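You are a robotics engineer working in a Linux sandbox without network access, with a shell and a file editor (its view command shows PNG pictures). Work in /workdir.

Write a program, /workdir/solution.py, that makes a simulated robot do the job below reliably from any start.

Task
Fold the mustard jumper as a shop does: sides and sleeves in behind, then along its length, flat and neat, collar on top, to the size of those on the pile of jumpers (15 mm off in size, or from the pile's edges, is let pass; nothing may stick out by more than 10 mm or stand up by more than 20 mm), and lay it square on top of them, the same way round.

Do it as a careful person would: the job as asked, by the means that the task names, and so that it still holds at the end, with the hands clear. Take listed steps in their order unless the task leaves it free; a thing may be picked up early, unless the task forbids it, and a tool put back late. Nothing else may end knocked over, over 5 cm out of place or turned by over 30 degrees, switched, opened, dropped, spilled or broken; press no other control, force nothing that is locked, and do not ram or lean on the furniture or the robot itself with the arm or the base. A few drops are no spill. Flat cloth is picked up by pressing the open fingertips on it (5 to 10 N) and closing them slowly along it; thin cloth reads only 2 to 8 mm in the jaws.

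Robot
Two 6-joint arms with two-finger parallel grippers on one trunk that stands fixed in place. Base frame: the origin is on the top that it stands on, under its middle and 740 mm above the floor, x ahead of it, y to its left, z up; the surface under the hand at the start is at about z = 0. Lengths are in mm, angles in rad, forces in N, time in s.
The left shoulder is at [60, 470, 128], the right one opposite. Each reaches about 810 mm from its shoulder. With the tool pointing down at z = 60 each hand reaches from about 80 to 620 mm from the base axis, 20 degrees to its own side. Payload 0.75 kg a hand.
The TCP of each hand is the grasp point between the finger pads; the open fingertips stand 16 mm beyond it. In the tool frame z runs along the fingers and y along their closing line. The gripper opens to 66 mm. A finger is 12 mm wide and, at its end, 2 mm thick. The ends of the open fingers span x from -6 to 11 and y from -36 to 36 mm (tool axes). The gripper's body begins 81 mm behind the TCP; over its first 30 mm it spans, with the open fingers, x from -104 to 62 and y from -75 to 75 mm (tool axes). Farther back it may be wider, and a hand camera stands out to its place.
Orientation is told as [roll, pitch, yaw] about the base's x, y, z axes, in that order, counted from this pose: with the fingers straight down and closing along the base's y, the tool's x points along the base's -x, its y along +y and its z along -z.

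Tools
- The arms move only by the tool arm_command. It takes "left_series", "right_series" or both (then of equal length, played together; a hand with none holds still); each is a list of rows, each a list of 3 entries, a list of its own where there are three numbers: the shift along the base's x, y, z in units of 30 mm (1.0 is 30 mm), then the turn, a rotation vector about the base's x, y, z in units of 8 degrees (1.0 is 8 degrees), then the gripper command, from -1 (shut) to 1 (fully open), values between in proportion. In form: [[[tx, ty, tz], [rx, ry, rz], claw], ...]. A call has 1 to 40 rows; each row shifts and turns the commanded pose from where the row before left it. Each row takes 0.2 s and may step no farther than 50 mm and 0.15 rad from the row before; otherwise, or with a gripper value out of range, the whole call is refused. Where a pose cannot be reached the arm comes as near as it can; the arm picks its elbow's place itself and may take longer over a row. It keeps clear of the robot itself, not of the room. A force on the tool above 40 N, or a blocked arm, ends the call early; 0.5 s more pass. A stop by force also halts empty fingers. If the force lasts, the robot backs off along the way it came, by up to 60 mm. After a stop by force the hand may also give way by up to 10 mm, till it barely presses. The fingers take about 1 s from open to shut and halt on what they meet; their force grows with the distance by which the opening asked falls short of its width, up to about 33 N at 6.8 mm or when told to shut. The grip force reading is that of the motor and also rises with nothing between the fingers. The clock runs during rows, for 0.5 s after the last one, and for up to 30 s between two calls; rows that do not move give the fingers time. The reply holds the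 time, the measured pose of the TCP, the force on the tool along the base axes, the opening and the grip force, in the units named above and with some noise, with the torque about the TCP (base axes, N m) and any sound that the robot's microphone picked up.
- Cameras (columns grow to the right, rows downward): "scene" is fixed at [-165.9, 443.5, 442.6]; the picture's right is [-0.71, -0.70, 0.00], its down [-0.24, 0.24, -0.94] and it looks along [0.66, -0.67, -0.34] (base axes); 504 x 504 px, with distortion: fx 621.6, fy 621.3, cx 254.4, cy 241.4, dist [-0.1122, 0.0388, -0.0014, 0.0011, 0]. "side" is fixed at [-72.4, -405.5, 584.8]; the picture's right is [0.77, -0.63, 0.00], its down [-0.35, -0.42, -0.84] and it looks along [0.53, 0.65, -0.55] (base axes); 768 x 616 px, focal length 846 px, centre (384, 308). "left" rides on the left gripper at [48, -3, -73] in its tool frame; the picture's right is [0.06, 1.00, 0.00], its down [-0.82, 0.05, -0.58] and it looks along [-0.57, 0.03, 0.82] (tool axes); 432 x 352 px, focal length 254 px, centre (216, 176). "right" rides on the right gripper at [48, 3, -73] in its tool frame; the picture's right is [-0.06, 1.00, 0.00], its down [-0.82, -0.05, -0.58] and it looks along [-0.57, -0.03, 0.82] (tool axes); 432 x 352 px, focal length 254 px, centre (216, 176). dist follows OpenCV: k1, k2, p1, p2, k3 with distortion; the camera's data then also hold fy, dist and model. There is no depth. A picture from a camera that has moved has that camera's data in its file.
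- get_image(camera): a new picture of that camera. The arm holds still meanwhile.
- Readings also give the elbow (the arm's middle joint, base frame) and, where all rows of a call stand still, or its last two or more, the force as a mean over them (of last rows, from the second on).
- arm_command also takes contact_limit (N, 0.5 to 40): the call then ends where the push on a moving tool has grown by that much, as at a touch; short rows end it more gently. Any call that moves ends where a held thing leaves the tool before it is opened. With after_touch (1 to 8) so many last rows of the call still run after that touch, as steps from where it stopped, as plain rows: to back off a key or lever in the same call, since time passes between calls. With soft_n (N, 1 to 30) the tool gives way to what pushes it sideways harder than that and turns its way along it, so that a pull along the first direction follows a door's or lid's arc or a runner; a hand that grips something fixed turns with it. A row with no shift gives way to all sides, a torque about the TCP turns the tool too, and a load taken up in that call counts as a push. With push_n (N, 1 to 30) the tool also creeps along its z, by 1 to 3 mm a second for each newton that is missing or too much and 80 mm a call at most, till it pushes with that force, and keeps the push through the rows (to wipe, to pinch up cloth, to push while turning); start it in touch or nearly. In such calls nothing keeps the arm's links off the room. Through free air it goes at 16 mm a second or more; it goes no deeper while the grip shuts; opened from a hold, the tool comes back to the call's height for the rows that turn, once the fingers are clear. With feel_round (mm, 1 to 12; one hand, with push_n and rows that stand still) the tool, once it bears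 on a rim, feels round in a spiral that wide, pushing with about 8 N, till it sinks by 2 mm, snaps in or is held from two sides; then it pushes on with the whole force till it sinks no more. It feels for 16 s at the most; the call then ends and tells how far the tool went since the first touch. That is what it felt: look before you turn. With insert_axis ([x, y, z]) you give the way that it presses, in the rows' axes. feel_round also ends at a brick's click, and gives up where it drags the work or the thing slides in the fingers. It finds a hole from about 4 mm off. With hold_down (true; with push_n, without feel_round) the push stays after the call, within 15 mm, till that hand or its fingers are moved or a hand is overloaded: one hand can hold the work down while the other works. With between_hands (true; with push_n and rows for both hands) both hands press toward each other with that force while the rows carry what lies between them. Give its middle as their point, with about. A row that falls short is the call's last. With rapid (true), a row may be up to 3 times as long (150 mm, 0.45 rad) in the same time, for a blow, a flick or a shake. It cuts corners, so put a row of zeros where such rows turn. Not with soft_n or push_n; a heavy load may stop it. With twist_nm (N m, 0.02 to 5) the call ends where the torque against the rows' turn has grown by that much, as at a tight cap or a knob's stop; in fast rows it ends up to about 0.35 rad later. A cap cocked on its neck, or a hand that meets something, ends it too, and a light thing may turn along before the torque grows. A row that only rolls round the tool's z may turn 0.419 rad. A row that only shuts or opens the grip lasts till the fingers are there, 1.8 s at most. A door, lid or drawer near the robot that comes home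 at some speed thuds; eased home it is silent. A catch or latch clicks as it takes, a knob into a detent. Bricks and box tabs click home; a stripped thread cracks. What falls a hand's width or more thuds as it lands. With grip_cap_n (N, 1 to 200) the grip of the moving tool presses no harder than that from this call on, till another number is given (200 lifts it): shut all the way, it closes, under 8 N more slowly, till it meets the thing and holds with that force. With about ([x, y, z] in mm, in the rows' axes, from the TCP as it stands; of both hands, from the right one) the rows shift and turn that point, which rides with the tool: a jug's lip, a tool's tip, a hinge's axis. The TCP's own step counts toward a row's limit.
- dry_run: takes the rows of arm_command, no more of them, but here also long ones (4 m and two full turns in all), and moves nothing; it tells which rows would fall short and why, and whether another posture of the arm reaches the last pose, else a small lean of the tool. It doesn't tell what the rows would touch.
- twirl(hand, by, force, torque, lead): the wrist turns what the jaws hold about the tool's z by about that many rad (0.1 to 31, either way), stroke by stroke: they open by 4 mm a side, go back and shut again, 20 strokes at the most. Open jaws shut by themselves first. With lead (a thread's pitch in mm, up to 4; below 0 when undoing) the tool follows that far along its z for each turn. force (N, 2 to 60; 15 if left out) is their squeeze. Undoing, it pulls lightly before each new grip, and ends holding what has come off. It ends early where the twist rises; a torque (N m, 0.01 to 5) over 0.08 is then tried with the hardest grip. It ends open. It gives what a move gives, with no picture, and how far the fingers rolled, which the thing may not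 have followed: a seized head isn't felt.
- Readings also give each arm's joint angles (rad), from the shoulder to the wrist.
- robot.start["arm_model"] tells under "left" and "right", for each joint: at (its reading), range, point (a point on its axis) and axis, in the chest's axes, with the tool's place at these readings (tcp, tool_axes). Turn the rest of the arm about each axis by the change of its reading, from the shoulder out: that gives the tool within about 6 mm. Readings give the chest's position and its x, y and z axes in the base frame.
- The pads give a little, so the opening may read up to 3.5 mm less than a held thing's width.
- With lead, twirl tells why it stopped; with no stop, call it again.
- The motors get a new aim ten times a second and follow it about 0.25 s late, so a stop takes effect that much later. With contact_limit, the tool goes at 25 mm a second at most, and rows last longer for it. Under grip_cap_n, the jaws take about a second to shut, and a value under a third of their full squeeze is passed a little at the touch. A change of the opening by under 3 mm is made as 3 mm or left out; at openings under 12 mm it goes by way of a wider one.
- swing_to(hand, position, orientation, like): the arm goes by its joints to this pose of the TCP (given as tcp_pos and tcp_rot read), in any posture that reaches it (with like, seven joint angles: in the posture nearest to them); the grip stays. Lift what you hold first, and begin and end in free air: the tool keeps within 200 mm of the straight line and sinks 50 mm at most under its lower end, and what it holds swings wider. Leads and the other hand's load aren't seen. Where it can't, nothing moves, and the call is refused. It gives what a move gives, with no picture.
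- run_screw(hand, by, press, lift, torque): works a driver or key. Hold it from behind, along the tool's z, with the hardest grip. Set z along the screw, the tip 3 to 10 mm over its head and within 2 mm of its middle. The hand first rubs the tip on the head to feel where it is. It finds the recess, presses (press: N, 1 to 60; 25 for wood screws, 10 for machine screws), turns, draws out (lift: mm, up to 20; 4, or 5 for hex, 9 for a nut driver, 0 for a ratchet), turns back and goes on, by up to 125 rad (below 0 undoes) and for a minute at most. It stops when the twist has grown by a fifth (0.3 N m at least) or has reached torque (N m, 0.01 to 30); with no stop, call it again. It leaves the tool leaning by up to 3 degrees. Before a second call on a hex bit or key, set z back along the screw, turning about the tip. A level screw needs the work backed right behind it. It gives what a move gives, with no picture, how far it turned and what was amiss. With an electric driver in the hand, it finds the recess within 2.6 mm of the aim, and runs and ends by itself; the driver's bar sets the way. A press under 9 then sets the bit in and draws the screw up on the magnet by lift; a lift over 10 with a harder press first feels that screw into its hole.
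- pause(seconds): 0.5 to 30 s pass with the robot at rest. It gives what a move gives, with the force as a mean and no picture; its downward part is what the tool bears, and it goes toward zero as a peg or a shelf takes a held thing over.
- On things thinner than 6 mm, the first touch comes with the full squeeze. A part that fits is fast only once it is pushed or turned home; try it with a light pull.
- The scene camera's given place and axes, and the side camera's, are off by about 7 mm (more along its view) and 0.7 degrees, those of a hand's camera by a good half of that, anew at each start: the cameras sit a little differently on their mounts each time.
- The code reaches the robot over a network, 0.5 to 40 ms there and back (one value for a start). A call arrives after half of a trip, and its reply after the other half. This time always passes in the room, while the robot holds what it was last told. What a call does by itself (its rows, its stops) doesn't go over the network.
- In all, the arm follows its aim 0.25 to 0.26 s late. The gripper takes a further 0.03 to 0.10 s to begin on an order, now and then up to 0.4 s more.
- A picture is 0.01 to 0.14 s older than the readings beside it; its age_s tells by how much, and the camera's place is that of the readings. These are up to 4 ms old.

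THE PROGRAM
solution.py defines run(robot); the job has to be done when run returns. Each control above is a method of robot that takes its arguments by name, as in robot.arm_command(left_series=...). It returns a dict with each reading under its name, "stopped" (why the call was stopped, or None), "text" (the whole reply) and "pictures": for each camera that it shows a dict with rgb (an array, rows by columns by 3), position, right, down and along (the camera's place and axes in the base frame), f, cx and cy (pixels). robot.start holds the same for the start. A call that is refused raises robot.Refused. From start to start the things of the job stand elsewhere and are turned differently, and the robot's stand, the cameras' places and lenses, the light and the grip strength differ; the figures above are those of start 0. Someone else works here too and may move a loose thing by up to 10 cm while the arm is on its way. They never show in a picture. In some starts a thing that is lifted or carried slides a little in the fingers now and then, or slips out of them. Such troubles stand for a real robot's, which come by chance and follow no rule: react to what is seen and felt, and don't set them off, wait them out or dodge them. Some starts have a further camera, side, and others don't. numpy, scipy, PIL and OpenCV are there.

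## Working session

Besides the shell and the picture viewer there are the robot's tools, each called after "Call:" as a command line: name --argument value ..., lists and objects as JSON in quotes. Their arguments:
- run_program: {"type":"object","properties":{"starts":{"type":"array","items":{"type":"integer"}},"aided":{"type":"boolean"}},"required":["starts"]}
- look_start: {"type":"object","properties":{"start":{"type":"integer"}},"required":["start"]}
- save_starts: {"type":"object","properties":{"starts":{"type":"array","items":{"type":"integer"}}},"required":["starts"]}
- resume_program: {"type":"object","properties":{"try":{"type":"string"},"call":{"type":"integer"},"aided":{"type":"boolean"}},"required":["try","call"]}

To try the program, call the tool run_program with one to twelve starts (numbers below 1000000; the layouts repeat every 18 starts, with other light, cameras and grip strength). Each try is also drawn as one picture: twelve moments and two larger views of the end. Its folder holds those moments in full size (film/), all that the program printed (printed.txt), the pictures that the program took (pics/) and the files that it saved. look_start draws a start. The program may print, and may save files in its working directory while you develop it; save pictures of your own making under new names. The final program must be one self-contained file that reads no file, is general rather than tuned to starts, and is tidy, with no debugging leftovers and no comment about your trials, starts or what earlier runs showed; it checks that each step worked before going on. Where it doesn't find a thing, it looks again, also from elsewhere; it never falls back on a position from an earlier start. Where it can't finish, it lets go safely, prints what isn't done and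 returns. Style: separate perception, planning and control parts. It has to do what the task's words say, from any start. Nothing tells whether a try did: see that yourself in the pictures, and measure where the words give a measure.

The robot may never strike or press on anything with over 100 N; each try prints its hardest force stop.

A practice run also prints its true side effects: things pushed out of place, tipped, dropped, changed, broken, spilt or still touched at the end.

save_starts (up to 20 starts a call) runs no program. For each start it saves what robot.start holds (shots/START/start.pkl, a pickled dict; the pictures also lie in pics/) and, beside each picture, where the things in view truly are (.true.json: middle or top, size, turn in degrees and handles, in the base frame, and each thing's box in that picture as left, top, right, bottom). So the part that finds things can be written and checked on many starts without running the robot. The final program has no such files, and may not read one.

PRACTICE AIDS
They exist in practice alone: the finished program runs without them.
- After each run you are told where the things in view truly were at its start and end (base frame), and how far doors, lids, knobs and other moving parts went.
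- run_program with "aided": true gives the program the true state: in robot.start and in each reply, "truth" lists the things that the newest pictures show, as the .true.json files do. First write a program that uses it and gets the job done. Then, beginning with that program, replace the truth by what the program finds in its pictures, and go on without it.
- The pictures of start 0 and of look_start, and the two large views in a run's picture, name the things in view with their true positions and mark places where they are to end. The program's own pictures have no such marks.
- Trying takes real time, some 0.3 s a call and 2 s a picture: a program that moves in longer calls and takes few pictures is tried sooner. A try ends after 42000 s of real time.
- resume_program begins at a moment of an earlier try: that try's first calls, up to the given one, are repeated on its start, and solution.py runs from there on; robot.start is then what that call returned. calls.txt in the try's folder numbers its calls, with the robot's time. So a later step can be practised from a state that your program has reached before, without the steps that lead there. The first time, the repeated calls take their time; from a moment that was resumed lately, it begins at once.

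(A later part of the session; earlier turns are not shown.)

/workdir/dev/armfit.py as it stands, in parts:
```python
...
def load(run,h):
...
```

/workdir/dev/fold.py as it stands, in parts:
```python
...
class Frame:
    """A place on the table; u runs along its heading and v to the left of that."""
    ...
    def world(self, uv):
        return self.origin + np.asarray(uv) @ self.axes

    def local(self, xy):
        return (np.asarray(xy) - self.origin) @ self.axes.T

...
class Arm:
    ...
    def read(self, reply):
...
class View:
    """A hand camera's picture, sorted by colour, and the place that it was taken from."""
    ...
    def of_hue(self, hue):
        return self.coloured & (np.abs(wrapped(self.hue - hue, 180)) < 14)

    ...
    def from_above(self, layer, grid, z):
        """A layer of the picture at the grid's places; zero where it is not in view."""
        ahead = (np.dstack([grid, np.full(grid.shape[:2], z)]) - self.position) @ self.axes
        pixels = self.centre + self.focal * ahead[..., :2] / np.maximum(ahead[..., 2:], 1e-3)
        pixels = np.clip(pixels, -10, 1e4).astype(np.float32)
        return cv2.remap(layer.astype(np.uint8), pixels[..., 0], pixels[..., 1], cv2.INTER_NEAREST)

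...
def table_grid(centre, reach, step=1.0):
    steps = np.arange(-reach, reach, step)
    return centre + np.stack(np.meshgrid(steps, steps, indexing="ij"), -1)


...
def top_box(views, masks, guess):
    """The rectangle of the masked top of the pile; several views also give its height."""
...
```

View /tmp/score025.png

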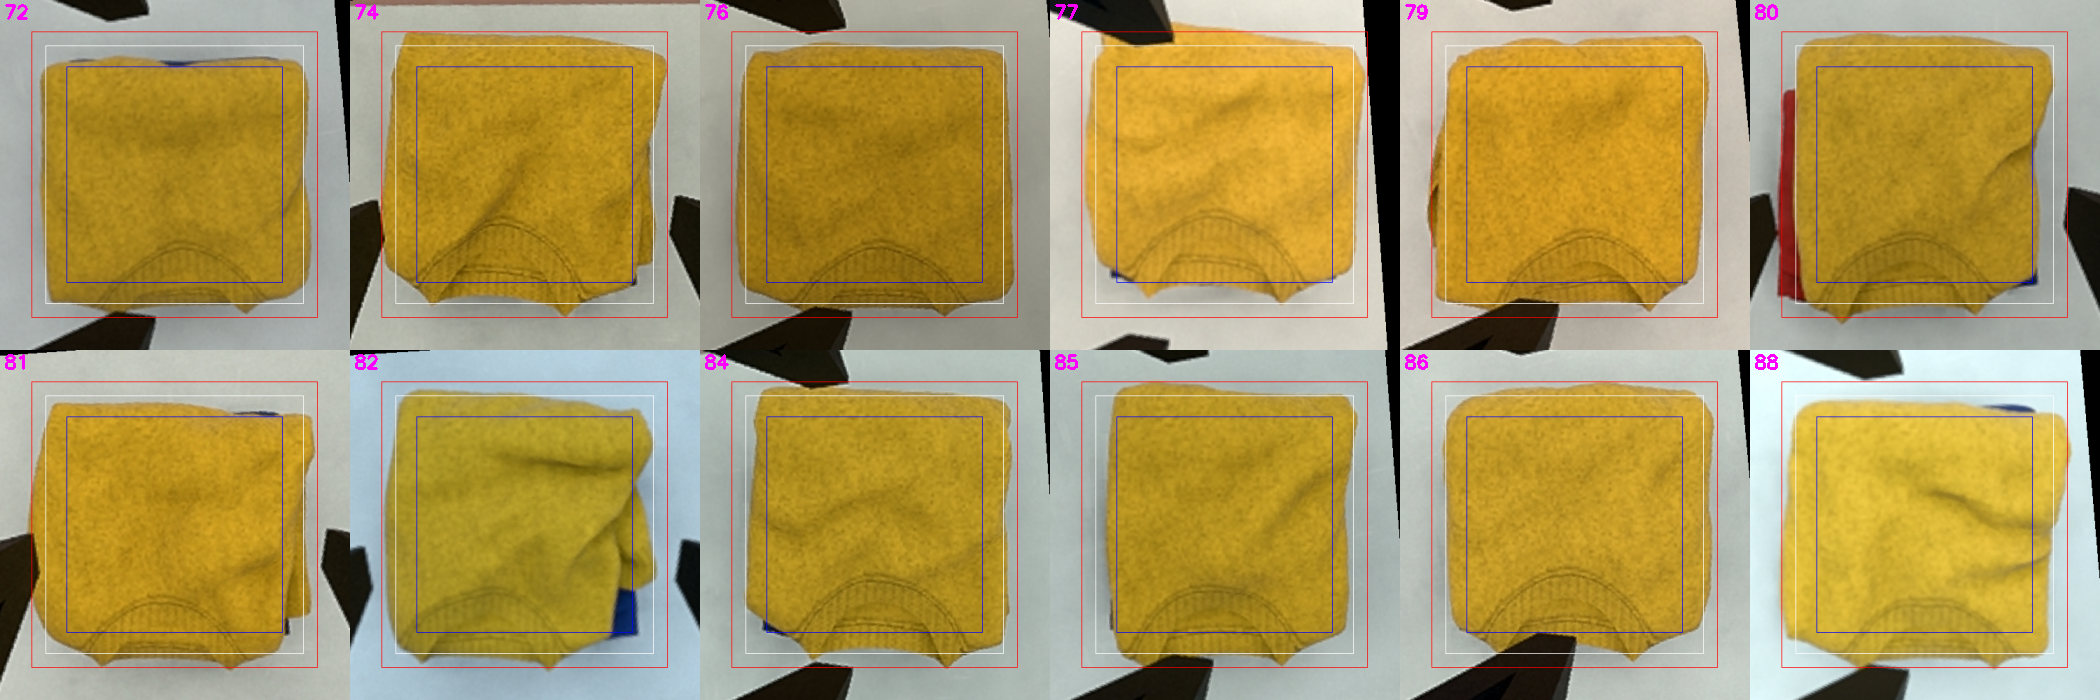

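```bash
cd /workdir/runs; sed -n '/== fetch/,$p' 025_start80/log.txt | cut -c1-220; echo; for r in 025_start*; do echo $r $(sed -n '/== fetch/,/== lay/p' $r/log.txt | grep -o 'T:.*' | sed 's/M neck.*top[0-9]*//' | tr '\n' '>' ); done
```

```text
== fetch call 205 t 247 real 2434
  top (327,523,-9.6) 172x167 h64  T:M neck[386, -149, 2] c[282, -145, 13] top41 b(333,529,-9) r(325,530,-8) g(331,524,-11)
  press |l [327, 523, 68] e[1, 1, 13] F16 g65.8
   slid |l [338, 174, 68] e[4, 10, 12] F13 g65.9
  top (337,176,4.0) 171x166 h64  T:M neck[386, -149, 2] c[282, -145, 13] top41 b(342,176,5) r(325,202,4) g(331,201,2)
== lay call 226 t 279 real 2477
  top (336,174,4.2) 171x166 h64  T:M neck[386, -149, 2] c[282, -145, 13] top41 b(342,176,5) r(325,202,4) g(331,201,2)
  packet (296,-149,-8.2) 168x179 h0  T:M neck[386, -149, 2] c[282, -145, 13] top41 b(342,176,5) r(325,202,4) g(331,201,2)
  across [-90, 86] [-90, 90] [-87, 92] along [-82, 82] [-84, 86] [-88, 83] [-84, 91] [-80, 89]
  press |l [235, -89, 14] e[0, -5, 15] F8 g45.8 |r [220, -192, 11] e[1, 3, 13] F10 g45.9
  hold |l [238, -90, 15] e[3, -6, 16] F14 g8.8
  hold |r [222, -192, 11] e[3, 3, 13] F9 g8.3
  hold |l [391, 229, 113] e[-6, -4, 3] F-0 g7.4 |r [400, 124, 112] e[-5, 0, 2] F0 g7.8
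  level |l [394, 228, 103] e[-3, -4, 8] F2 g7.4 |r [401, 125, 103] e[-4, 1, 6] F3 g7.8
== square call 253 t 326 real 3687
  press |l [377, 228, 90] e[1, -4, 15] F11 g65.9 |r [384, 124, 91] e[0, 3, 19] F10 g65.9
  press |l [322, 225, 90] e[0, -3, 13] F8 g65.9 |r [330, 119, 91] e[1, 1, 12] F10 g65.8
  top (338,178,3.0) 187x171 h89  T:M neck[245, 179, 74] c[365, 180, 92] top114 b(342,176,5) r(326,202,4) g(331,201,2)
== return call 291 t 360 real 4304
  top (337,179,3.3) 186x169 h92  T:M neck[245, 179, 74] c[365, 180, 92] top114 b(342,176,5) r(326,202,4) g(331,201,2)
  press |l [346, 45, 2] e[3, -2, 10] F14 g65.9
   slid |l [337, 98, 3] e[0, -6, -1] F5 g65.9
   slid |l [329, 147, 3] e[1, -2, -2] F8 g65.9
   slid |l [322, 191, 3] e[0, -2, -2] F5 g65.9
   slid |l [317, 236, 3] e[0, -2, -2] F1 g65.9
   slid |l [314, 281, 4] e[1, -2, -2] F-2 g65.9
   slid |l [312, 325, 6] e[2, -4, 0] F-0 g65.9
   slid |l [311, 370, 6] e[2, -4, 1] F-1 g65.9
   slid |l [310, 415, 5] e[1, -4, 2] F-2 g65.9
  shoved [343.0, 75.0, 6.0, -87.0, -32.0, 0.0] [310.0, 420.0, 6.0, -100.0, -32.0, 0.0]
  top (341,486,-11.3) 188x167 h92  T:M neck[251, 518, 73] c[369, 488, 92] top114 b(345,490,-10) r(330,512,-8) g(336,508,-11)
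  top (341,486,-12.2) 185x170 h92  T:M neck[251, 518, 73] c[369, 488, 92] top114 b(345,490,-10) r(330,512,-8) g(336,508,-11)
  press |l [312, 357, 4] e[0, 0, 10] F10 g65.9
   slid |l [317, 409, 6] e[-2, 0, 1] F-1 g65.9
   slid |l [317, 420, 7] e[-2, -1, 2] F-1 g65.9
  shoved [319.0, 384.0, 6.0, -102.0, -32.0, 0.0] [320.0, 421.0, 6.0, -101.0, -32.0, 0.0]
  top (342,492,-12.3) 186x167 h92  T:M neck[253, 526, 73] c[370, 493, 92] top114 b(347,497,-11) r(332,519,-9) g(338,515,-12)
  press |l [314, 363, 4] e[1, 0, 10] F9 g65.9
   slid |l [318, 412, 6] e[-2, 1, 1] F-0 g65.9
   slid |l [317, 420, 7] e[-3, -1, 2] F-1 g65.9
  shoved [319.0, 391.0, 6.0, -102.0, -32.0, 0.0] [320.0, 422.0, 6.0, -101.0, -32.0, 0.0]
  top (342,493,-12.5) 186x167 h92  T:M neck[253, 526, 73] c[370, 494, 92] top114 b(347,497,-11) r(332,519,-9) g(338,515,-13)
  press |l [314, 363, 3] e[1, 0, 9] F8 g65.9
   slid |l [318, 413, 6] e[-1, 2, 1] F-2 g65.9
   slid |l [319, 421, 6] e[-1, 0, 1] F-1 g65.9
  shoved [319.0, 391.0, 6.0, -103.0, -32.0, 0.0] [320.0, 422.0, 6.0, -101.0, -32.0, 0.0]
  top (342,493,-12.8) 186x168 h92  T:M neck[253, 527, 73] c[370, 494, 92] top114 b(347,497,-12) r(332,520,-9) g(338,515,-13)
  press |l [314, 364, 4] e[2, 0, 10] F7 g65.9
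   slid |l [318, 411, 8] e[-1, 0, 2] F-2 g65.9
   slid |l [318, 420, 6] e[-2, -1, 2] F-1 g65.9
  shoved [319.0, 392.0, 6.0, -103.0, -32.0, 0.0] [320.0, 422.0, 6.0, -102.0, -32.0, 0.0]
  SETBACK the pile does not go back to its place
  top (342,493,-13.2) 186x168 h92  T:M neck[253, 527, 73] c[370, 494, 92] top114 b(347,497,-12) r(332,520,-9) g(338,515,-13)
  press |l [313, 363, 4] e[2, -1, 10] F10 g65.9
   slid |l [317, 410, 8] e[-2, -1, 2] F-1 g65.9
   slid |l [318, 420, 7] e[-2, -1, 2] F-1 g65.9
  shoved [318.0, 392.0, 6.0, -103.0, -32.0, 0.0] [320.0, 422.0, 6.0, -102.0, -32.0, 0.0]
  top (342,493,-13.2) 186x168 h92  T:M neck[253, 527, 73] c[370, 494, 92] top114 b(347,497,-12) r(332,520,-9) g(338,515,-13)
  press |l [313, 362, 4] e[2, -2, 10] F9 g65.9
   slid |l [319, 411, 7] e[0, 0, 1] F-1 g65.9
   slid |l [319, 420, 6] e[-1, -1, 1] F-2 g65.9
  shoved [318.0, 392.0, 6.0, -103.0, -32.0, 0.0] [320.0, 422.0, 6.0, -102.0, -32.0, 0.0]
  top (342,493,-13.3) 186x168 h92  T:M neck[253, 527, 73] c[370, 494, 92] top114 b(347,497,-12) r(332,520,-9) g(338,515,-13)
  press |l [313, 362, 4] e[2, -2, 12] F14 g65.9
   slid |l [319, 410, 7] e[0, -1, 1] F-0 g65.9
   slid |l [319, 420, 6] e[0, -1, 1] F-1 g65.9
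  shoved [318.0, 392.0, 6.0, -103.0, -32.0, 0.0] [320.0, 422.0, 6.0, -102.0, -32.0, 0.0]
  top (340,496,-12.9) 186x167 h92  T:M neck[253, 527, 73] c[370, 494, 92] top114 b(347,497,-12) r(332,520,-9) g(338,515,-13)
  press |l [310, 367, 4] e[-1, 0, 10] F8 g65.9
   slid |l [314, 421, 6] e[-4, 0, 0] F-2 g65.9
  shoved [317.0, 395.0, 6.0, -103.0, -32.0, 0.0] [319.0, 422.0, 6.0, -102.0, -32.0, 0.0]
  top (342,493,-12.6) 187x167 h92  T:M neck[253, 527, 73] c[370, 494, 92] top114 b(347,497,-12) r(332,520,-9) g(338,515,-13)
  press |l [312, 365, 4] e[-1, 1, 10] F10 g65.9
   slid |l [316, 412, 8] e[-4, 1, 2] F-0 g65.9
   slid |l [316, 421, 6] e[-4, 0, 2] F-1 g65.9
  shoved [319.0, 392.0, 6.0, -103.0, -32.0, 0.0] [320.0, 422.0, 6.0, -101.0, -32.0, 0.0]
  SETBACK the pile does not go back to its place
  top (342,493,-12.8) 187x167 h92  T:M neck[253, 527, 73] c[370, 494, 92] top114 b(347,498,-12) r(332,520,-10) g(338,516,-13)
  press |l [311, 366, 4] e[-1, 1, 10] F8 g65.9
   slid |l [316, 413, 8] e[-4, 2, 2] F-1 g65.9
   slid |l [316, 422, 6] e[-3, 1, 2] F-2 g65.9
  shoved [319.0, 392.0, 6.0, -103.0, -32.0, 0.0] [320.0, 422.0, 6.0, -102.0, -32.0, 0.0]
  top (342,494,-12.7) 187x167 h92  T:M neck[253, 528, 73] c[370, 495, 92] top114 b(347,498,-12) r(333,521,-10) g(339,516,-13)
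  press |l [312, 365, 3] e[-1, 1, 9] F5 g65.9
   slid |l [317, 422, 6] e[-3, 1, 1] F-1 g65.9
  shoved [319.0, 393.0, 6.0, -103.0, -32.0, 0.0] [320.0, 422.0, 6.0, -102.0, -32.0, 0.0]
  top (342,494,-12.9) 187x168 h92  T:M neck[253, 528, 73] c[370, 495, 92] top114 b(347,498,-12) r(333,521,-10) g(339,516,-13)
  press |l [312, 366, 4] e[0, 1, 10] F9 g65.9
   slid |l [317, 422, 7] e[-3, 1, 1] F-2 g65.9
  shoved [319.0, 393.0, 6.0, -103.0, -32.0, 0.0] [321.0, 422.0, 6.0, -102.0, -32.0, 0.0]
  top (342,494,-12.8) 186x167 h92  T:M neck[253, 528, 73] c[370, 495, 92] top114 b(347,499,-12) r(333,521,-10) g(339,517,-13)
  press |l [312, 366, 4] e[0, 1, 10] F6 g65.9
   slid |l [317, 423, 7] e[-3, 1, 2] F-1 g65.9
  shoved [319.0, 393.0, 6.0, -103.0, -32.0, 0.0] [321.0, 422.0, 6.0, -102.0, -32.0, 0.0]
  top (342,495,-12.9) 186x167 h92  T:M neck[254, 529, 73] c[370, 496, 92] top114 b(347,499,-12) r(333,522,-10) g(339,517,-13)
  press |l [312, 366, 4] e[0, 0, 10] F7 g65.9
   slid |l [317, 422, 9] e[-3, 1, 3] F-0 g65.9
  shoved [319.0, 393.0, 6.0, -103.0, -32.0, 0.0] [321.0, 422.0, 6.0, -102.0, -32.0, 0.0]
  SETBACK the pile does not go back to its place
  top (342,494,-13.4) 186x168 h92  T:M neck[254, 529, 73] c[370, 496, 92] top114 b(347,499,-12) r(333,522,-10) g(339,517,-13)
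  press |l [311, 367, 3] e[0, 1, 9] F7 g65.9
   slid |l [317, 423, 7] e[-2, 2, 1] F-0 g65.9
  shoved [318.0, 393.0, 6.0, -103.0, -32.0, 0.0] [320.0, 422.0, 6.0, -102.0, -32.0, 0.0]
  top (340,498,-13.4) 186x167 h92  T:M neck[254, 529, 73] c[370, 496, 92] top114 b(347,499,-12) r(333,522,-10) g(339,517,-13)
  press |l [309, 370, 4] e[0, 0, 10] F9 g65.9
   slid |l [315, 421, 6] e[-3, 0, 0] F-1 g65.9
  shoved [316.0, 397.0, 6.0, -103.0, -32.0, 0.0] [319.0, 422.0, 6.0, -102.0, -32.0, 0.0]
  top (340,498,-13.5) 186x168 h92  T:M neck[254, 529, 73] c[370, 496, 92] top114 b(347,499,-12) r(333,522,-10) g(339,517,-13)
  press |l [309, 369, 3] e[0, 0, 9] F11 g65.9
   slid |l [316, 422, 5] e[-2, 1, 0] F-2 g65.9
  shoved [316.0, 397.0, 6.0, -104.0, -32.0, 0.0] [318.0, 422.0, 6.0, -102.0, -32.0, 0.0]
  top (341,498,-13.6) 186x168 h92  T:M neck[254, 529, 73] c[370, 496, 92] top114 b(347,499,-12) r(333,522,-10) g(339,517,-13)
  press |l [310, 370, 3] e[1, 0, 9] F10 g65.9
   slid |l [315, 420, 7] e[-3, -1, 1] F-1 g65.9
  shoved [316.0, 397.0, 6.0, -104.0, -32.0, 0.0] [319.0, 422.0, 6.0, -102.0, -32.0, 0.0]
  top (341,498,-13.5) 186x168 h92  T:M neck[254, 529, 73] c[370, 496, 92] top114 b(347,499,-12) r(333,522,-10) g(339,517,-13)
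  press |l [309, 368, 4] e[0, -1, 10] F11 g65.9
   slid |l [316, 421, 6] e[-2, 0, 1] F-0 g65.9
  shoved [316.0, 397.0, 6.0, -103.0, -32.0, 0.0] [319.0, 422.0, 6.0, -102.0, -32.0, 0.0]
  SETBACK the pile does not go back to its place
== clear call 558 t 761 real 4684
END ['could not return: the pile does not go back to its place'] t 763 real 4686  T:M neck[254, 529, 73] c[370, 496, 92] top114 b(347,499,-12) r(333,522,-10) g(339,517,-13)

025_start72 T: b(398,563,0) r(393,562,1) g(397,557,-2)>T: b(340,171,-11) r(333,172,-10) g(339,166,-13)>
025_start74 T: b(274,561,32) r(268,552,33) g(278,549,30)>T: b(339,175,0) r(335,174,2) g(339,170,-1)>
025_start76 T: b(428,580,-27) r(427,583,-26) g(429,575,-29)>T: b(341,173,-5) r(333,174,-4) g(339,168,-7)>
025_start77 T: b(425,427,10) r(422,413,11) g(429,411,8)>T: b(350,173,-22) r(348,176,-21) g(352,169,-24)>
025_start79 T: b(449,564,17) r(446,550,18) g(453,546,15)>T: b(337,172,-24) r(335,175,-23) g(339,168,-25)>
025_start80 T: b(333,529,-9) r(325,530,-8) g(331,524,-11)>T: b(342,176,5) r(325,202,4) g(331,201,2)>
025_start81 T: b(299,556,7) r(295,545,8) g(302,543,5)>T: b(340,167,5) r(336,159,6) g(342,158,4)>
025_start82 T: b(329,533,-16) r(324,535,-15) g(329,528,-17)>T: b(342,170,6) r(339,161,7) g(345,160,4)>
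025_start84 T: b(301,605,20) r(298,593,21) g(306,589,18)>T: b(336,170,-2) r(331,171,0) g(335,165,-3)>
025_start85 T: b(373,550,17) r(370,536,18) g(377,532,15)>T: b(337,172,-14) r(331,174,-13) g(336,167,-16)>
025_start86 T: b(394,413,5) r(390,405,6) g(397,403,3)>T: b(341,166,-15) r(336,168,-14) g(341,161,-17)>
025_start88 T: b(456,601,-24) r(454,603,-23) g(458,596,-26)>T: b(345,168,-9) r(337,169,-8) g(343,163,-10)>
```

```bash
cd /workdir/runs; cat > /workdir/dev/slabs.py <<'E'
import sys,glob,re,numpy as np,fold as F
for run in sorted(glob.glob(f'/workdir/runs/{sys.argv[1]}_start*'),key=lambda x:int(x.split('start')[-1])):
    L=open(run+'/log.txt').read(); o=[]; last=None
    for part in L.split('== ')[1:]:
        for m in re.findall(r' b\((.*?)\) r\((.*?)\) g\((.*?)\)',part):
            b,r,g=[F.Frame(*map(float,x.split(','))) for x in m]
            k=np.r_[g.local(b.origin),g.local(r.origin),b.heading-g.heading,g.x,g.y,g.heading]
            if last is None or np.abs(k-last).max()>3: o.append(f"{part.split()[0][:3]} g({g.x:.0f},{g.y:.0f},{g.heading:.0f}) b{np.int_(np.round(k[:2])).tolist()} r{np.int_(np.round(k[2:4])).tolist()}".replace(', ',',')); last=k
    print(run.split('start')[-1],' | '.join(o[:6]))
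E
cd /workdir/dev; python3 slabs.py 025; python3 slabs.py 024; python3 - <<'E'
import json,glob
f=sorted(glob.glob('/workdir/shots/5/pics/*.true.json'))
for x in f:
    d=json.load(open(x)); 
    print(x, str(d)[:1500]); print()
    break
E
```

```text
72 cal g(397,557,-2) b[1,6] r[-4,5] | fet g(339,166,-13) b[0,5] r[-7,4] | ret g(380,545,-2) b[1,3] r[-3,2] | ret g(394,545,-1) b[4,3] r[0,3]
74 cal g(278,549,30) b[3,12] r[-7,8] | fet g(339,170,-1) b[0,5] r[-4,4] | ret g(268,530,30) b[3,9] r[-7,4]
76 cal g(429,575,-29) b[-3,4] r[-6,6] | fet g(339,168,-7) b[1,5] r[-7,5] | ret g(451,553,-27) b[-4,-1] r[-6,1] | ret g(434,561,-26) b[-4,-1] r[-7,2]
77 cal g(429,411,8) b[-2,16] r[-7,3] | fet g(352,169,-24) b[-3,3] r[-7,5] | ret g(392,400,6) b[-2,11] r[-5,-1] | ret g(415,400,4) b[12,8] r[8,-1]
79 cal g(453,546,15) b[1,18] r[-6,6] | fet g(339,168,-25) b[-4,3] r[-7,5] | ret g(365,498,34) b[4,8] r[-5,5] | ret g(446,530,18) b[4,16] r[-3,5]
80 cal g(331,524,-11) b[1,5] r[-7,5] | fet g(331,201,2) b[10,-25] r[-6,1] | ret g(336,508,-11) b[12,-16] r[-7,3] | ret g(338,515,-12) b[13,-16] r[-7,3]
81 cal g(302,543,5) b[-2,13] r[-7,3] | fet g(342,158,4) b[-1,9] r[-6,1] | ret g(315,537,7) b[-3,11] r[-6,-1]
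82 cal g(329,528,-17) b[-1,5] r[-7,5] | fet g(345,160,4) b[-2,10] r[-6,1] | ret g(329,512,-19) b[-2,-2] r[-7,1]
84 cal g(306,589,18) b[0,17] r[-6,6] | fet g(335,165,-3) b[1,5] r[-4,6] | ret g(294,573,18) b[1,15] r[-5,4]
85 cal g(377,532,15) b[1,18] r[-6,6] | fet g(336,167,-16) b[0,5] r[-7,5] | ret g(350,513,15) b[1,16] r[-5,3] | ret g(377,519,12) b[10,16] r[1,4]
86 cal g(397,403,3) b[-2,10] r[-7,2] | fet g(341,161,-17) b[-1,5] r[-7,5] | ret g(372,394,2) b[-2,7] r[-6,0]
88 cal g(458,596,-26) b[-4,4] r[-7,5] | fet g(343,163,-10) b[1,5] r[-7,5] | ret g(494,567,-31) b[-2,0] r[-5,3] | ret g(466,584,-25) b[-4,-1] r[-7,1]
6 cal g(340,462,20) b[2,16] r[-6,5] | fet g(344,161,-4) b[2,5] r[-4,5]
9 cal g(302,543,5) b[-2,13] r[-7,3] | fet g(343,161,4) b[-1,9] r[-6,1]
15 cal g(374,544,-31) b[-3,3] r[-6,6] | fet g(343,149,4) b[-1,9] r[-6,1]
24 cal g(340,462,20) b[2,16] r[-6,5]
27 cal g(302,543,5) b[-2,13] r[-7,3]
33 cal g(374,544,-31) b[-3,3] r[-6,6] | fet g(343,155,5) b[-2,11] r[-6,2]
42 cal g(340,462,20) b[2,16] r[-6,5] | fet g(341,162,-6) b[2,5] r[-5,4]
45 cal g(302,543,5) b[-2,13] r[-7,3] | fet g(342,161,5) b[-1,9] r[-7,2]
51 cal g(374,544,-31) b[-3,3] r[-6,6] | fet g(341,153,4) b[-1,9] r[-6,1]
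60 cal g(340,462,20) b[2,16] r[-6,5] | fet g(341,164,-6) b[3,3] r[-6,5]
63 cal g(302,543,5) b[-2,13] r[-7,3] | fet g(342,155,5) b[-2,10] r[-7,2]
69 cal g(374,544,-31) b[-3,3] r[-6,6] | fet g(341,152,3) b[-3,9] r[-7,2]
/workdir/shots/5/pics/000_left.true.json {'time_s': 0.0, 'things': [{'name': 'mustard jumper', 'centre': [417.0, -144.0, 2.0], 'corners': [[506.0, 213.0, 2.0], [324.0, 100.0, 1.0], [341.0, -393.0, 1.0], [530.0, -494.0, 2.0]], 'top_z': 10.0, 'own_corners': [[506.0, 213.0, 6.0], [530.0, -493.0, 6.0], [281.0, -313.0, 1.0], [270.0, 15.0, 1.0]], 'lies_open': 1.0, 'neck': [234.0, -150.0, 2.0], 'box': [0, 0, 328, 244]}, {'name': 'folded blue jumper', 'centre': [425.0, 427.0, 64.0], 'size': [184.0, 183.0, 26.0], 'yaw': 100.0, 'tilt': 0, 'foot_top_z': [51.0, 77.0]}, {'name': 'folded red jumper', 'centre': [422.0, 413.0, 38.0], 'size': [184.0, 183.0, 26.0], 'yaw': 101.0, 'tilt': 0, 'foot_top_z': [25.0, 52.0]}, {'name': 'folded green jumper', 'centre': [429.0, 411.0, 13.0], 'size': [184.0, 183.0, 26.0], 'yaw': 98.0, 'tilt': 0, 'foot_top_z': [-1.0, 27.0]}]}
```

```bash
cd /workdir/runs; for r in 025_start*; do echo $r size $(sed -n '/== pile/,/== sleeveL/p' $r/log.txt | grep ' top ' | tail -1 | awk '{print $3,$4}') strip $(sed -n '/== side2/,/== length/p' $r/log.txt | grep across | tail -1 | sed 's/along.*//;s/, /,/g') pk $(sed -n '/== length/,/== square/p' $r/log.txt | grep ' packet ' | awk '{print $3}' | sed -n '1p;$p') pile $(sed -n '/== square/,/== return/p' $r/log.txt | grep ' top ' | awk '{print $3,$4}' | tail -1); done; python3 - <<'E'
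import sys; sys.path.insert(0,'/workdir/dev')
import pickle,glob,numpy as np,cv2,fold as F,re
ims=[]
for s in (72,76,79,82,84,86):
    run=f'/workdir/runs/025_start{s}'
    f=sorted(glob.glob(run+'/*_lay_left.pkl'))[0]; d=pickle.load(open(f,'rb')); v=F.View(d['raw'],pickle.loads(d['arm']))
    L=open(run+'/log.txt').read(); line=re.findall(r'  top \((.*?)\) \S+ h(\d+)(.*)',L.split('== lay')[1].split('== square')[0])[-1]; fr=F.Frame(*map(float,line[0].split(',')))
    G=fr.world(F.table_grid(np.zeros(2),125,.5)[::-1,::-1]); rgb=cv2.resize(d['raw']['rgb'],None,fx=2,fy=2,interpolation=cv2.INTER_CUBIC); im=np.dstack([v.from_above(rgb[...,k],G,64) for k in range(3)]).copy()
    for h,col in((92,(255,255,255)),(102,(255,0,0))):
        a,bb=int(249-2*h),int(249+2*h); cv2.rectangle(im,(a,a),(bb,bb),col,1)
    ims.append(im)
cv2.imwrite('/tmp/s.png',np.vstack([np.hstack(ims[:3]),np.hstack(ims[3:])])[:,:,::-1])
E
```

```text
025_start72 size 172x168 h65 strip across [-92,91] [-92,92] [-90,90] [-90,91] [-91,91] [-86,88] pk 172x188 171x186 pile 168x183 h95
025_start74 size 171x166 h66 strip across [-93,93] [-93,93] [-91,91] [-90,91] [-90,91] [-82,89] pk 175x190 174x189 pile 185x190 h86
025_start76 size 173x169 h60 strip across [-92,93] [-95,93] [-93,92] [-93,93] [-91,92] [-86,87] pk 169x186 166x185 pile 178x186 h93
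025_start77 size 169x164 h71 strip across [-91,94] [-91,93] [-90,88] [-87,88] [-86,86] [-84,85] pk 174x187 170x187 pile 175x187 h102
025_start79 size 171x166 h62 strip across [-90,88] [-90,91] [-90,90] [-91,92] [-91,91] [-87,83] pk 173x183 173x179 pile 184x187 h89
025_start80 size 172x168 h64 strip across [-91,91] [-91,92] [-88,88] [-87,88] [-87,87] [-87,86] pk 167x178 168x179 pile 187x171 h89
025_start81 size 169x165 h69 strip across [-86,90] [-90,91] [-90,89] [-92,90] [-89,90] [-82,86] pk 170x185 171x185 pile 179x196 h82
025_start82 size 169x165 h70 strip across [-90,92] [-90,92] [-88,88] [-88,89] [-87,85] [-80,85] pk 168x180 167x182 pile 182x180 h88
025_start84 size 171x166 h68 strip across [-92,92] [-93,91] [-90,89] [-89,89] [-89,89] [-85,87] pk 168x184 167x183 pile 181x179 h94
025_start85 size 171x166 h67 strip across [-86,88] [-87,89] [-86,86] [-86,86] [-85,83] [-83,84] pk 169x177 169x171 pile 183x167 h96
025_start86 size 170x165 h67 strip across [-93,94] [-94,94] [-91,91] [-90,91] [-86,85] [-78,87] pk 171x187 172x183 pile 176x180 h97
025_start88 size 173x168 h60 strip across [-94,95] [-100,94] [-95,92] [-92,90] [-87,89] [-81,84] pk 169x195 167x195 pile 171x183 h91
```

View /tmp/s.png

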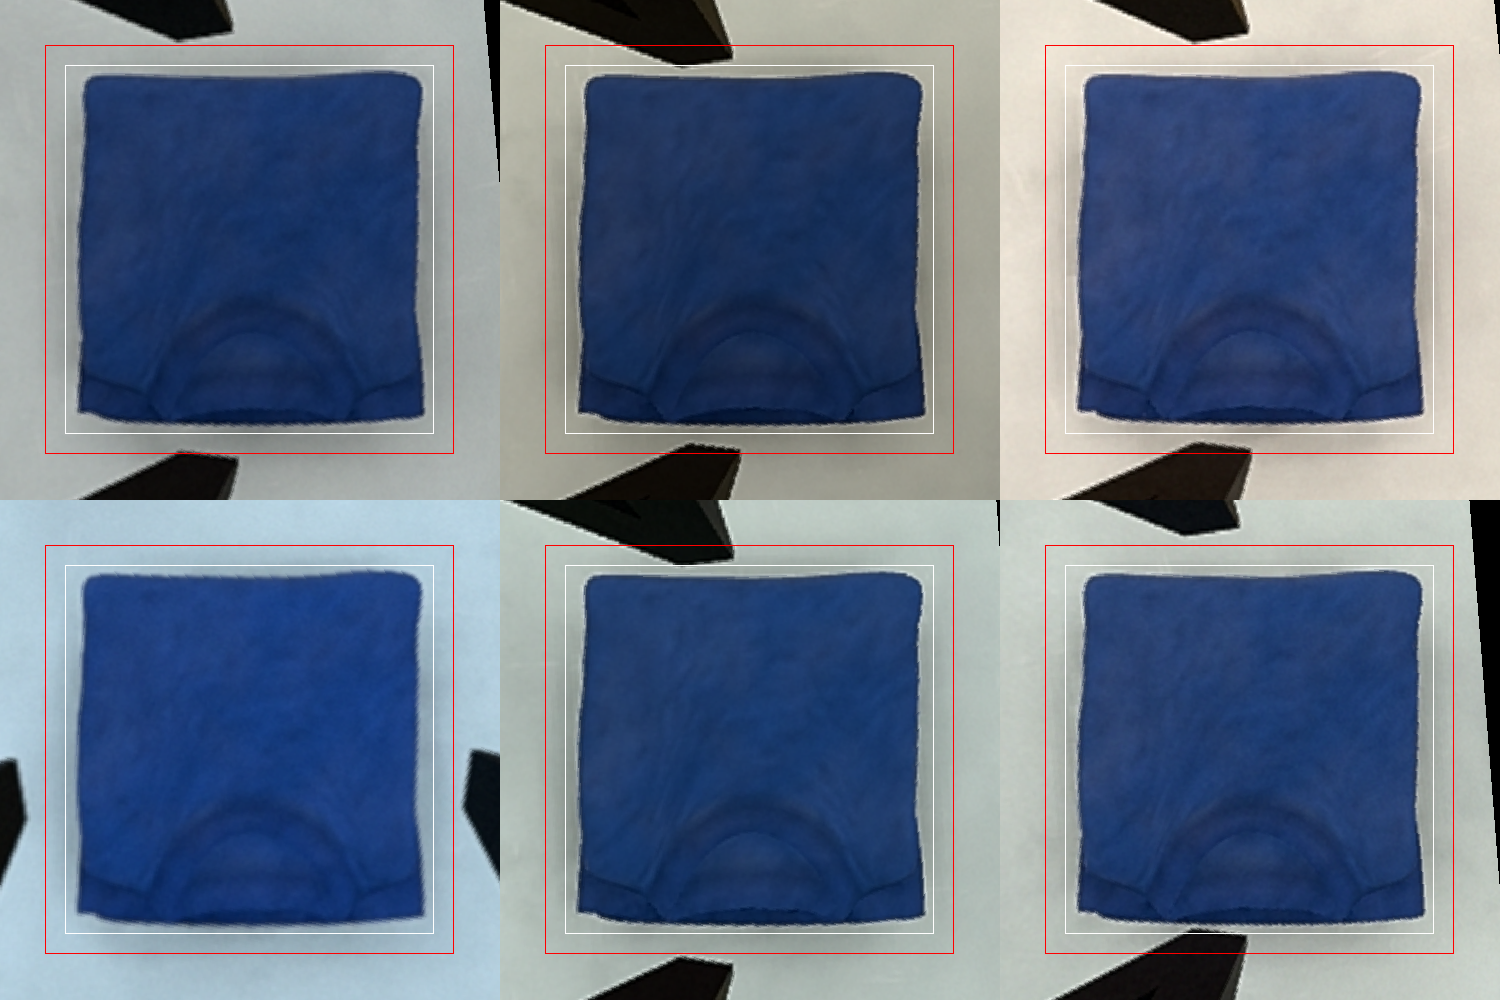

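```bash
cd /workdir; ls start0 start0/pics pics | head -40; python3 - <<'E'
import cv2,numpy as np
a=cv2.imread('/workdir/start0/pics/000_side.png'); b=cv2.imread('/workdir/start0/pics/000_scene.png')
b=cv2.resize(b,(616,616)); cv2.imwrite('/tmp/s.png',np.hstack([a,b]))
E
cat /workdir/runs/025_start82/printed.txt | tail -20
```

```text
pics:

start0:
pics

start0/pics:
000_left.json
000_left.png
000_right.json
000_right.png
000_scene.json
000_scene.png
000_side.json
000_side.png
```

View /tmp/s.png

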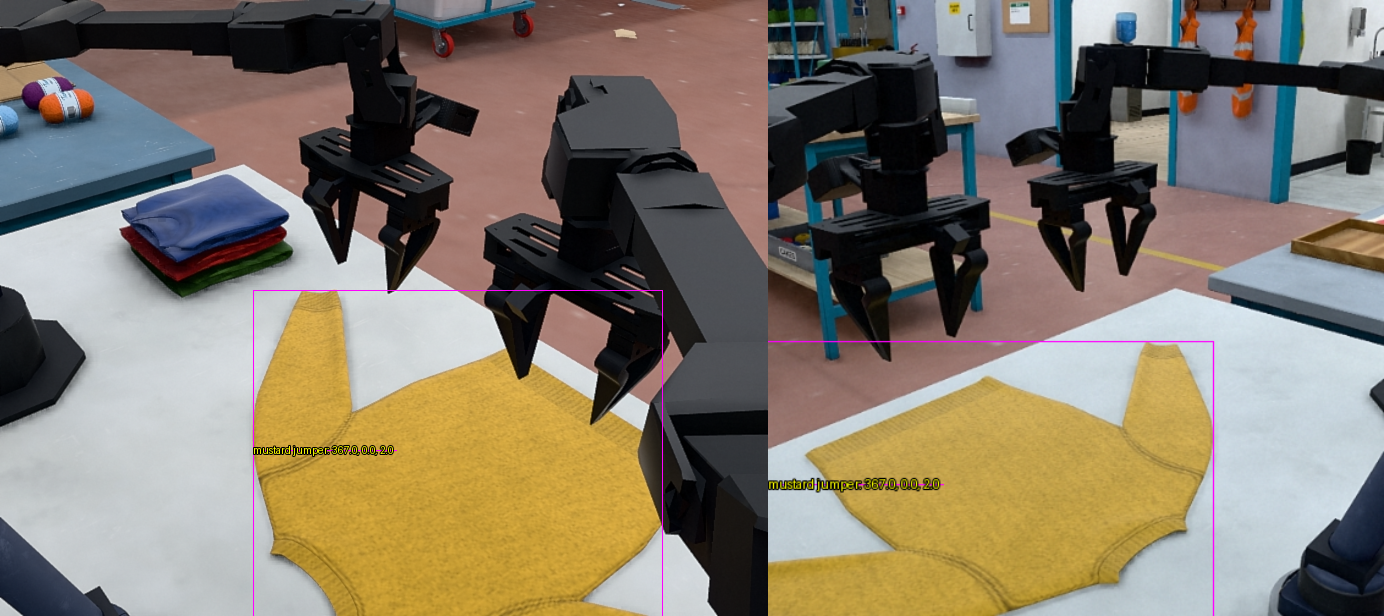

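```bash
cd /workdir/dev; python3 - <<'E'
import glob,re,numpy as np,fold as F,pickle
rows=[]
for run in sorted(glob.glob('/workdir/runs/02[45]_start*'),key=lambda x:int(x.split('start')[-1])):
    L=open(run+'/log.txt').read()
    if '== square' not in L: continue
    try: line=re.findall(r'  top \((.*?)\) (\S+) h(\d+)(.*)',L.split('== lay')[1].split('== square')[0])[-1]
    except IndexError: continue
    f=F.Frame(*map(float,line[0].split(','))); b=re.findall(r' b\((.*?)\)',line[3])
    if not b: continue
    b=F.Frame(*map(float,b[0].split(',')))
    lv=re.findall(r'level \|l \[(.*?)\].*\|r \[(.*?)\]',L.split('== lay')[1].split('== square')[0])
    tips=[np.int_(f.local(np.array(eval(x))[:2])).tolist() for x in lv[-1]] if lv else ''
    pr=re.findall(r'press \|l \[(.*?)\].*\|r \[(.*?)\]',L.split('== square')[1].split('== return')[0])
    cal=re.findall(r'  cal (\S+).*neck\[(.*?)\]',L)
    rows.append((b.heading,run.split('start')[-1],np.round(b.local(f.origin)).tolist(),round(f.heading-b.heading,1),line[1],line[2],tips,'patz',[eval(x)[2] for x in pr[1]],cal[-1] if cal else ''))
for r in sorted(rows): print(*r)
E
```

```text
-24.0 79 [1.0, 1.0] -0.3 171x167 62 [[63, 51], [65, -55]] patz [88, 89] ('(223,-61,-0.7)', '223, -63, 2')
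-22.0 77 [-8.0, -5.0] -0.2 168x164 71 [[64, 58], [64, -63]] patz [97, 88] ('(228,-150,2.4)', '234, -150, 2')
-15.0 86 [-4.0, 2.0] -0.2 170x166 67 [[54, 55], [64, -57]] patz [88, 89] ('(161,-131,-10.5)', '162, -136, 2')
-14.0 85 [1.0, -1.0] -0.6 171x166 67 [[62, 47], [61, -54]] patz [90, 89] ('(160,-93,9.4)', '159, -93, 2')
-11.0 72 [-4.0, -1.0] -0.5 171x167 65 [[51, 54], [52, -60]] patz [91, 89] ('(179,2,0.2)', '184, 0, 2')
-9.0 88 [-6.0, 0.0] -0.7 174x170 60 [[66, 60], [67, -62]] patz [90, 94] ('(251,6,1.2)', '258, 7, 2')
-5.0 60 [-8.0, 2.0] 0.6 164x160 79 [[56, 62], [56, -63]] patz [96, 88] ('(179,-44,0.9)', '184, -50, 2')
-5.0 76 [-0.0, 1.0] -0.6 174x169 60 [[65, 55], [66, -60]] patz [90, 89] ('(200,14,-6.9)', '201, 13, 2')
-4.0 42 [-8.0, 2.0] 0.5 163x159 79 [[56, 62], [55, -66]] patz [94, 85] ('(179,-44,0.8)', '184, -50, 2')
-3.0 6 [-8.0, 4.0] 0.5 164x160 81 [[57, 60], [59, -59]] patz [93, 90] ('(177,-42,0.7)', '184, -50, 2')
-2.0 84 [-0.0, 1.0] 0.1 170x165 68 [[62, 55], [64, -58]] patz [88, 91] ('(82,51,0.3)', '84, 50, 2')
0.0 74 [0.0, -3.0] -0.4 171x166 66 [[62, 57], [62, -60]] patz [90, 90] ('(91,-66,0.7)', '94, -67, 2')
5.0 15 [1.0, 8.0] -0.5 174x170 58 [[42, 55], [55, -56]] patz [91, 89] ('(135,-53,1.4)', '137, -60, 2')
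5.0 51 [2.0, 9.0] -0.7 174x169 59 [[53, 49], [54, -52]] patz [91, 88] ('(139,-52,1.6)', '137, -60, 2')
5.0 69 [3.0, 7.0] -1.0 175x170 56 [[55, 50], [57, -52]] patz [116, 89] ('(138,-53,1.3)', '137, -60, 2')
5.0 80 [-6.0, -1.0] -0.8 171x166 64 [[61, 49], [61, -53]] patz [90, 91] ('(116,-81,6.2)', '123, -82, 2')
5.0 81 [-1.0, 3.0] -0.3 169x164 69 [[50, 59], [47, -60]] patz [89, 96] ('(133,3,0.4)', '134, 0, 2')
5.0 9 [-2.0, 2.0] -0.5 169x164 69 [[55, 68], [52, -69]] patz [90, 91] ('(131,2,0.3)', '134, 0, 2')
6.0 33 [1.0, 8.0] -0.3 175x170 60 [[55, 47], [54, -50]] patz [89, 89] ('(135,-51,1.4)', '137, -60, 2')
6.0 45 [-2.0, 2.0] -0.7 168x163 67 [[57, 63], [54, -65]] patz [88, 93] ('(132,3,0.3)', '134, 0, 2')
6.0 63 [0.0, 2.0] -0.4 168x163 67 [[53, 65], [51, -68]] patz [88, 89] ('(133,2,0.4)', '134, 0, 2')
6.0 82 [-2.0, 6.0] -0.8 170x165 70 [[63, 53], [61, -56]] patz [92, 97] ('(189,-32,-2.3)', '194, -36, 2')
```

```bash
cd /workdir/runs; for r in 025_start*; do echo $r $(grep -E '^==|  level' $r/log.txt | awk '/^==/{s=substr($2,1,3) substr($2,length($2)); next} {o=""; for(i=1;i<=NF;i++) if($i ~ /^e\[/) o=o $i $(i+1) " "; printf "%s:%s ", s, o}' | sed 's/e\[//g;s/, /|/g') tz $(sed -n '/== fetch/,/== lay/p' $r/log.txt | grep -E 'press|slid' | awk '{print $5}'); done
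```

```text
025_start72 sleL:-2,6| sleR:3,-2| sid1:1,-1|1,-3| sid2:1,1|-1,-1| lenh:2,-2|3,1| layy:-1,-4|0,-1| tz 69] 69]
025_start74 sleL:-1,1| sleR:-2,-1| sid1:2,-1|-3,3| sid2:4,1|2,0| lenh:2,-3|5,2| layy:-2,-3|-2,-1| tz 69] 69]
025_start76 sleL:3,2| sleR:-3,-3| sid1:4,1|0,-2| sid2:3,0|0,3| lenh:3,2|2,-1| layy:0,-1|0,-1| tz 68] 68]
025_start77 sleL:2,3| sleR:-1,0| sid1:1,-2|3,0| sid2:0,-3|1,-3| lenh:0,-1|2,-3| layy:-1,-1|-1,-2| tz 72] 70]
025_start79 sleL:4,-2| sleR:-1,-2| sid1:3,1|3,-2| sid2:2,-1|-4,-2| lenh:1,-3|1,3| layy:-3,-3|1,0| tz 66] 68]
025_start80 sleL:-2,5| sleR:4,0| sid1:3,0|0,-1| sid2:2,-1|2,0| lenh:3,-1|1,3| layy:-3,-4|-4,1| tz 68] 68]
025_start81 sleL:-3,7| sleR:-2,-7| sid1:1,4|2,-1| sid2:0,0|-3,2| lenh:2,0|5,1| layy:0,0|-3,0| tz 68] 68]
025_start82 sleL:-1,7| sleR:-2,-6| sid1:1,2|2,-1| sid2:4,0|2,0| lenh:4,0|2,3| layy:-1,-2|-3,-1| tz 70] 71]
025_start84 sleL:-2,5| sleR:1,2| sid1:1,3|-1,-1| sid2:4,3|-3,2| lenh:1,-3|4,3| layy:-3,-1|0,0| tz 67] 67]
025_start85 sleL:4,0| sleR:0,-2| sid1:0,-2|-1,1| sid2:2,1|0,2| lenh:4,-1|4,1| layy:-3,-3|-3,0| tz 68] 68]
025_start86 sleL:1,0| sleR:-1,-1| sid1:1,-3|1,1| sid2:2,5|2,2| lenh:1,1|5,1| layy:-10,0|0,3| tz 66] 68]
025_start88 sleL:2,4| sleR:0,-6| sid1:3,4|-2,-1| sid2:3,-1|-2,2| lenh:3,1|2,1| layy:0,-1|1,-1| tz 68] 70]
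```

```bash
cd /workdir/dev; python3 - <<'E'
import glob,re,numpy as np,fold as F,pickle
o=[]
for run in sorted(glob.glob('/workdir/runs/02[45]_start*'),key=lambda x:int(x.split('start')[-1])):
    fs=sorted(glob.glob(run+'/*_pile_left.pkl'))
    if len(fs)<3: continue
    L=open(run+'/log.txt').read()
    line=re.findall(r'  top \((.*?)\) (\S+) h(\d+)(.*)',L.split('== pile')[1].split('== sleeveL')[0])[-1]; f=F.Frame(*map(float,line[0].split(',')))
    vs=[]
    for x in fs[-2:]:
        d=pickle.load(open(x,'rb')); vs.append(F.View(d['raw'],pickle.loads(d['arm'])))
    r=[F.top_box([v],[v.of_hue(110)],F.Box(f,0,0,65)) for v in vs]
    print(run.split('start')[-1],line[1],line[2],*[f'{b.length:.0f}x{b.width:.0f}' for b in r]); o.append([*map(float,line[1].split('x')),r[0].length,r[0].width,r[1].length,r[1].width])
print(np.mean(o,0).round(1),np.std(o,0).round(1))
E
```

```text
6 164x160 81 172x169 173x168
9 169x165 69 171x166 172x167
15 172x168 58 169x165 169x164
24 162x159 83 171x168 173x168
27 169x164 69 171x167 171x166
33 173x169 60 170x167 170x165
42 163x159 79 170x166 171x166
45 167x163 67 169x164 169x164
51 172x167 59 169x165 169x164
60 164x160 79 172x168 172x168
63 168x163 67 169x165 169x164
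69 173x169 56 169x165 169x164
72 172x168 65 171x168 173x168
74 171x166 66 171x167 171x166
76 173x169 60 171x167 170x166
77 169x164 71 172x168 172x167
79 171x166 62 169x165 170x165
80 172x168 64 171x167 172x167
81 169x165 69 171x167 171x166
82 169x165 70 172x168 172x167
84 171x166 68 172x167 172x167
85 171x166 67 171x167 172x167
86 170x165 67 171x167 171x166
88 173x168 60 170x166 170x166
[169.5 165.1 170.6 166.6 171.  166.1] [3.2 3.1 1.2 1.2 1.4 1.4]
```

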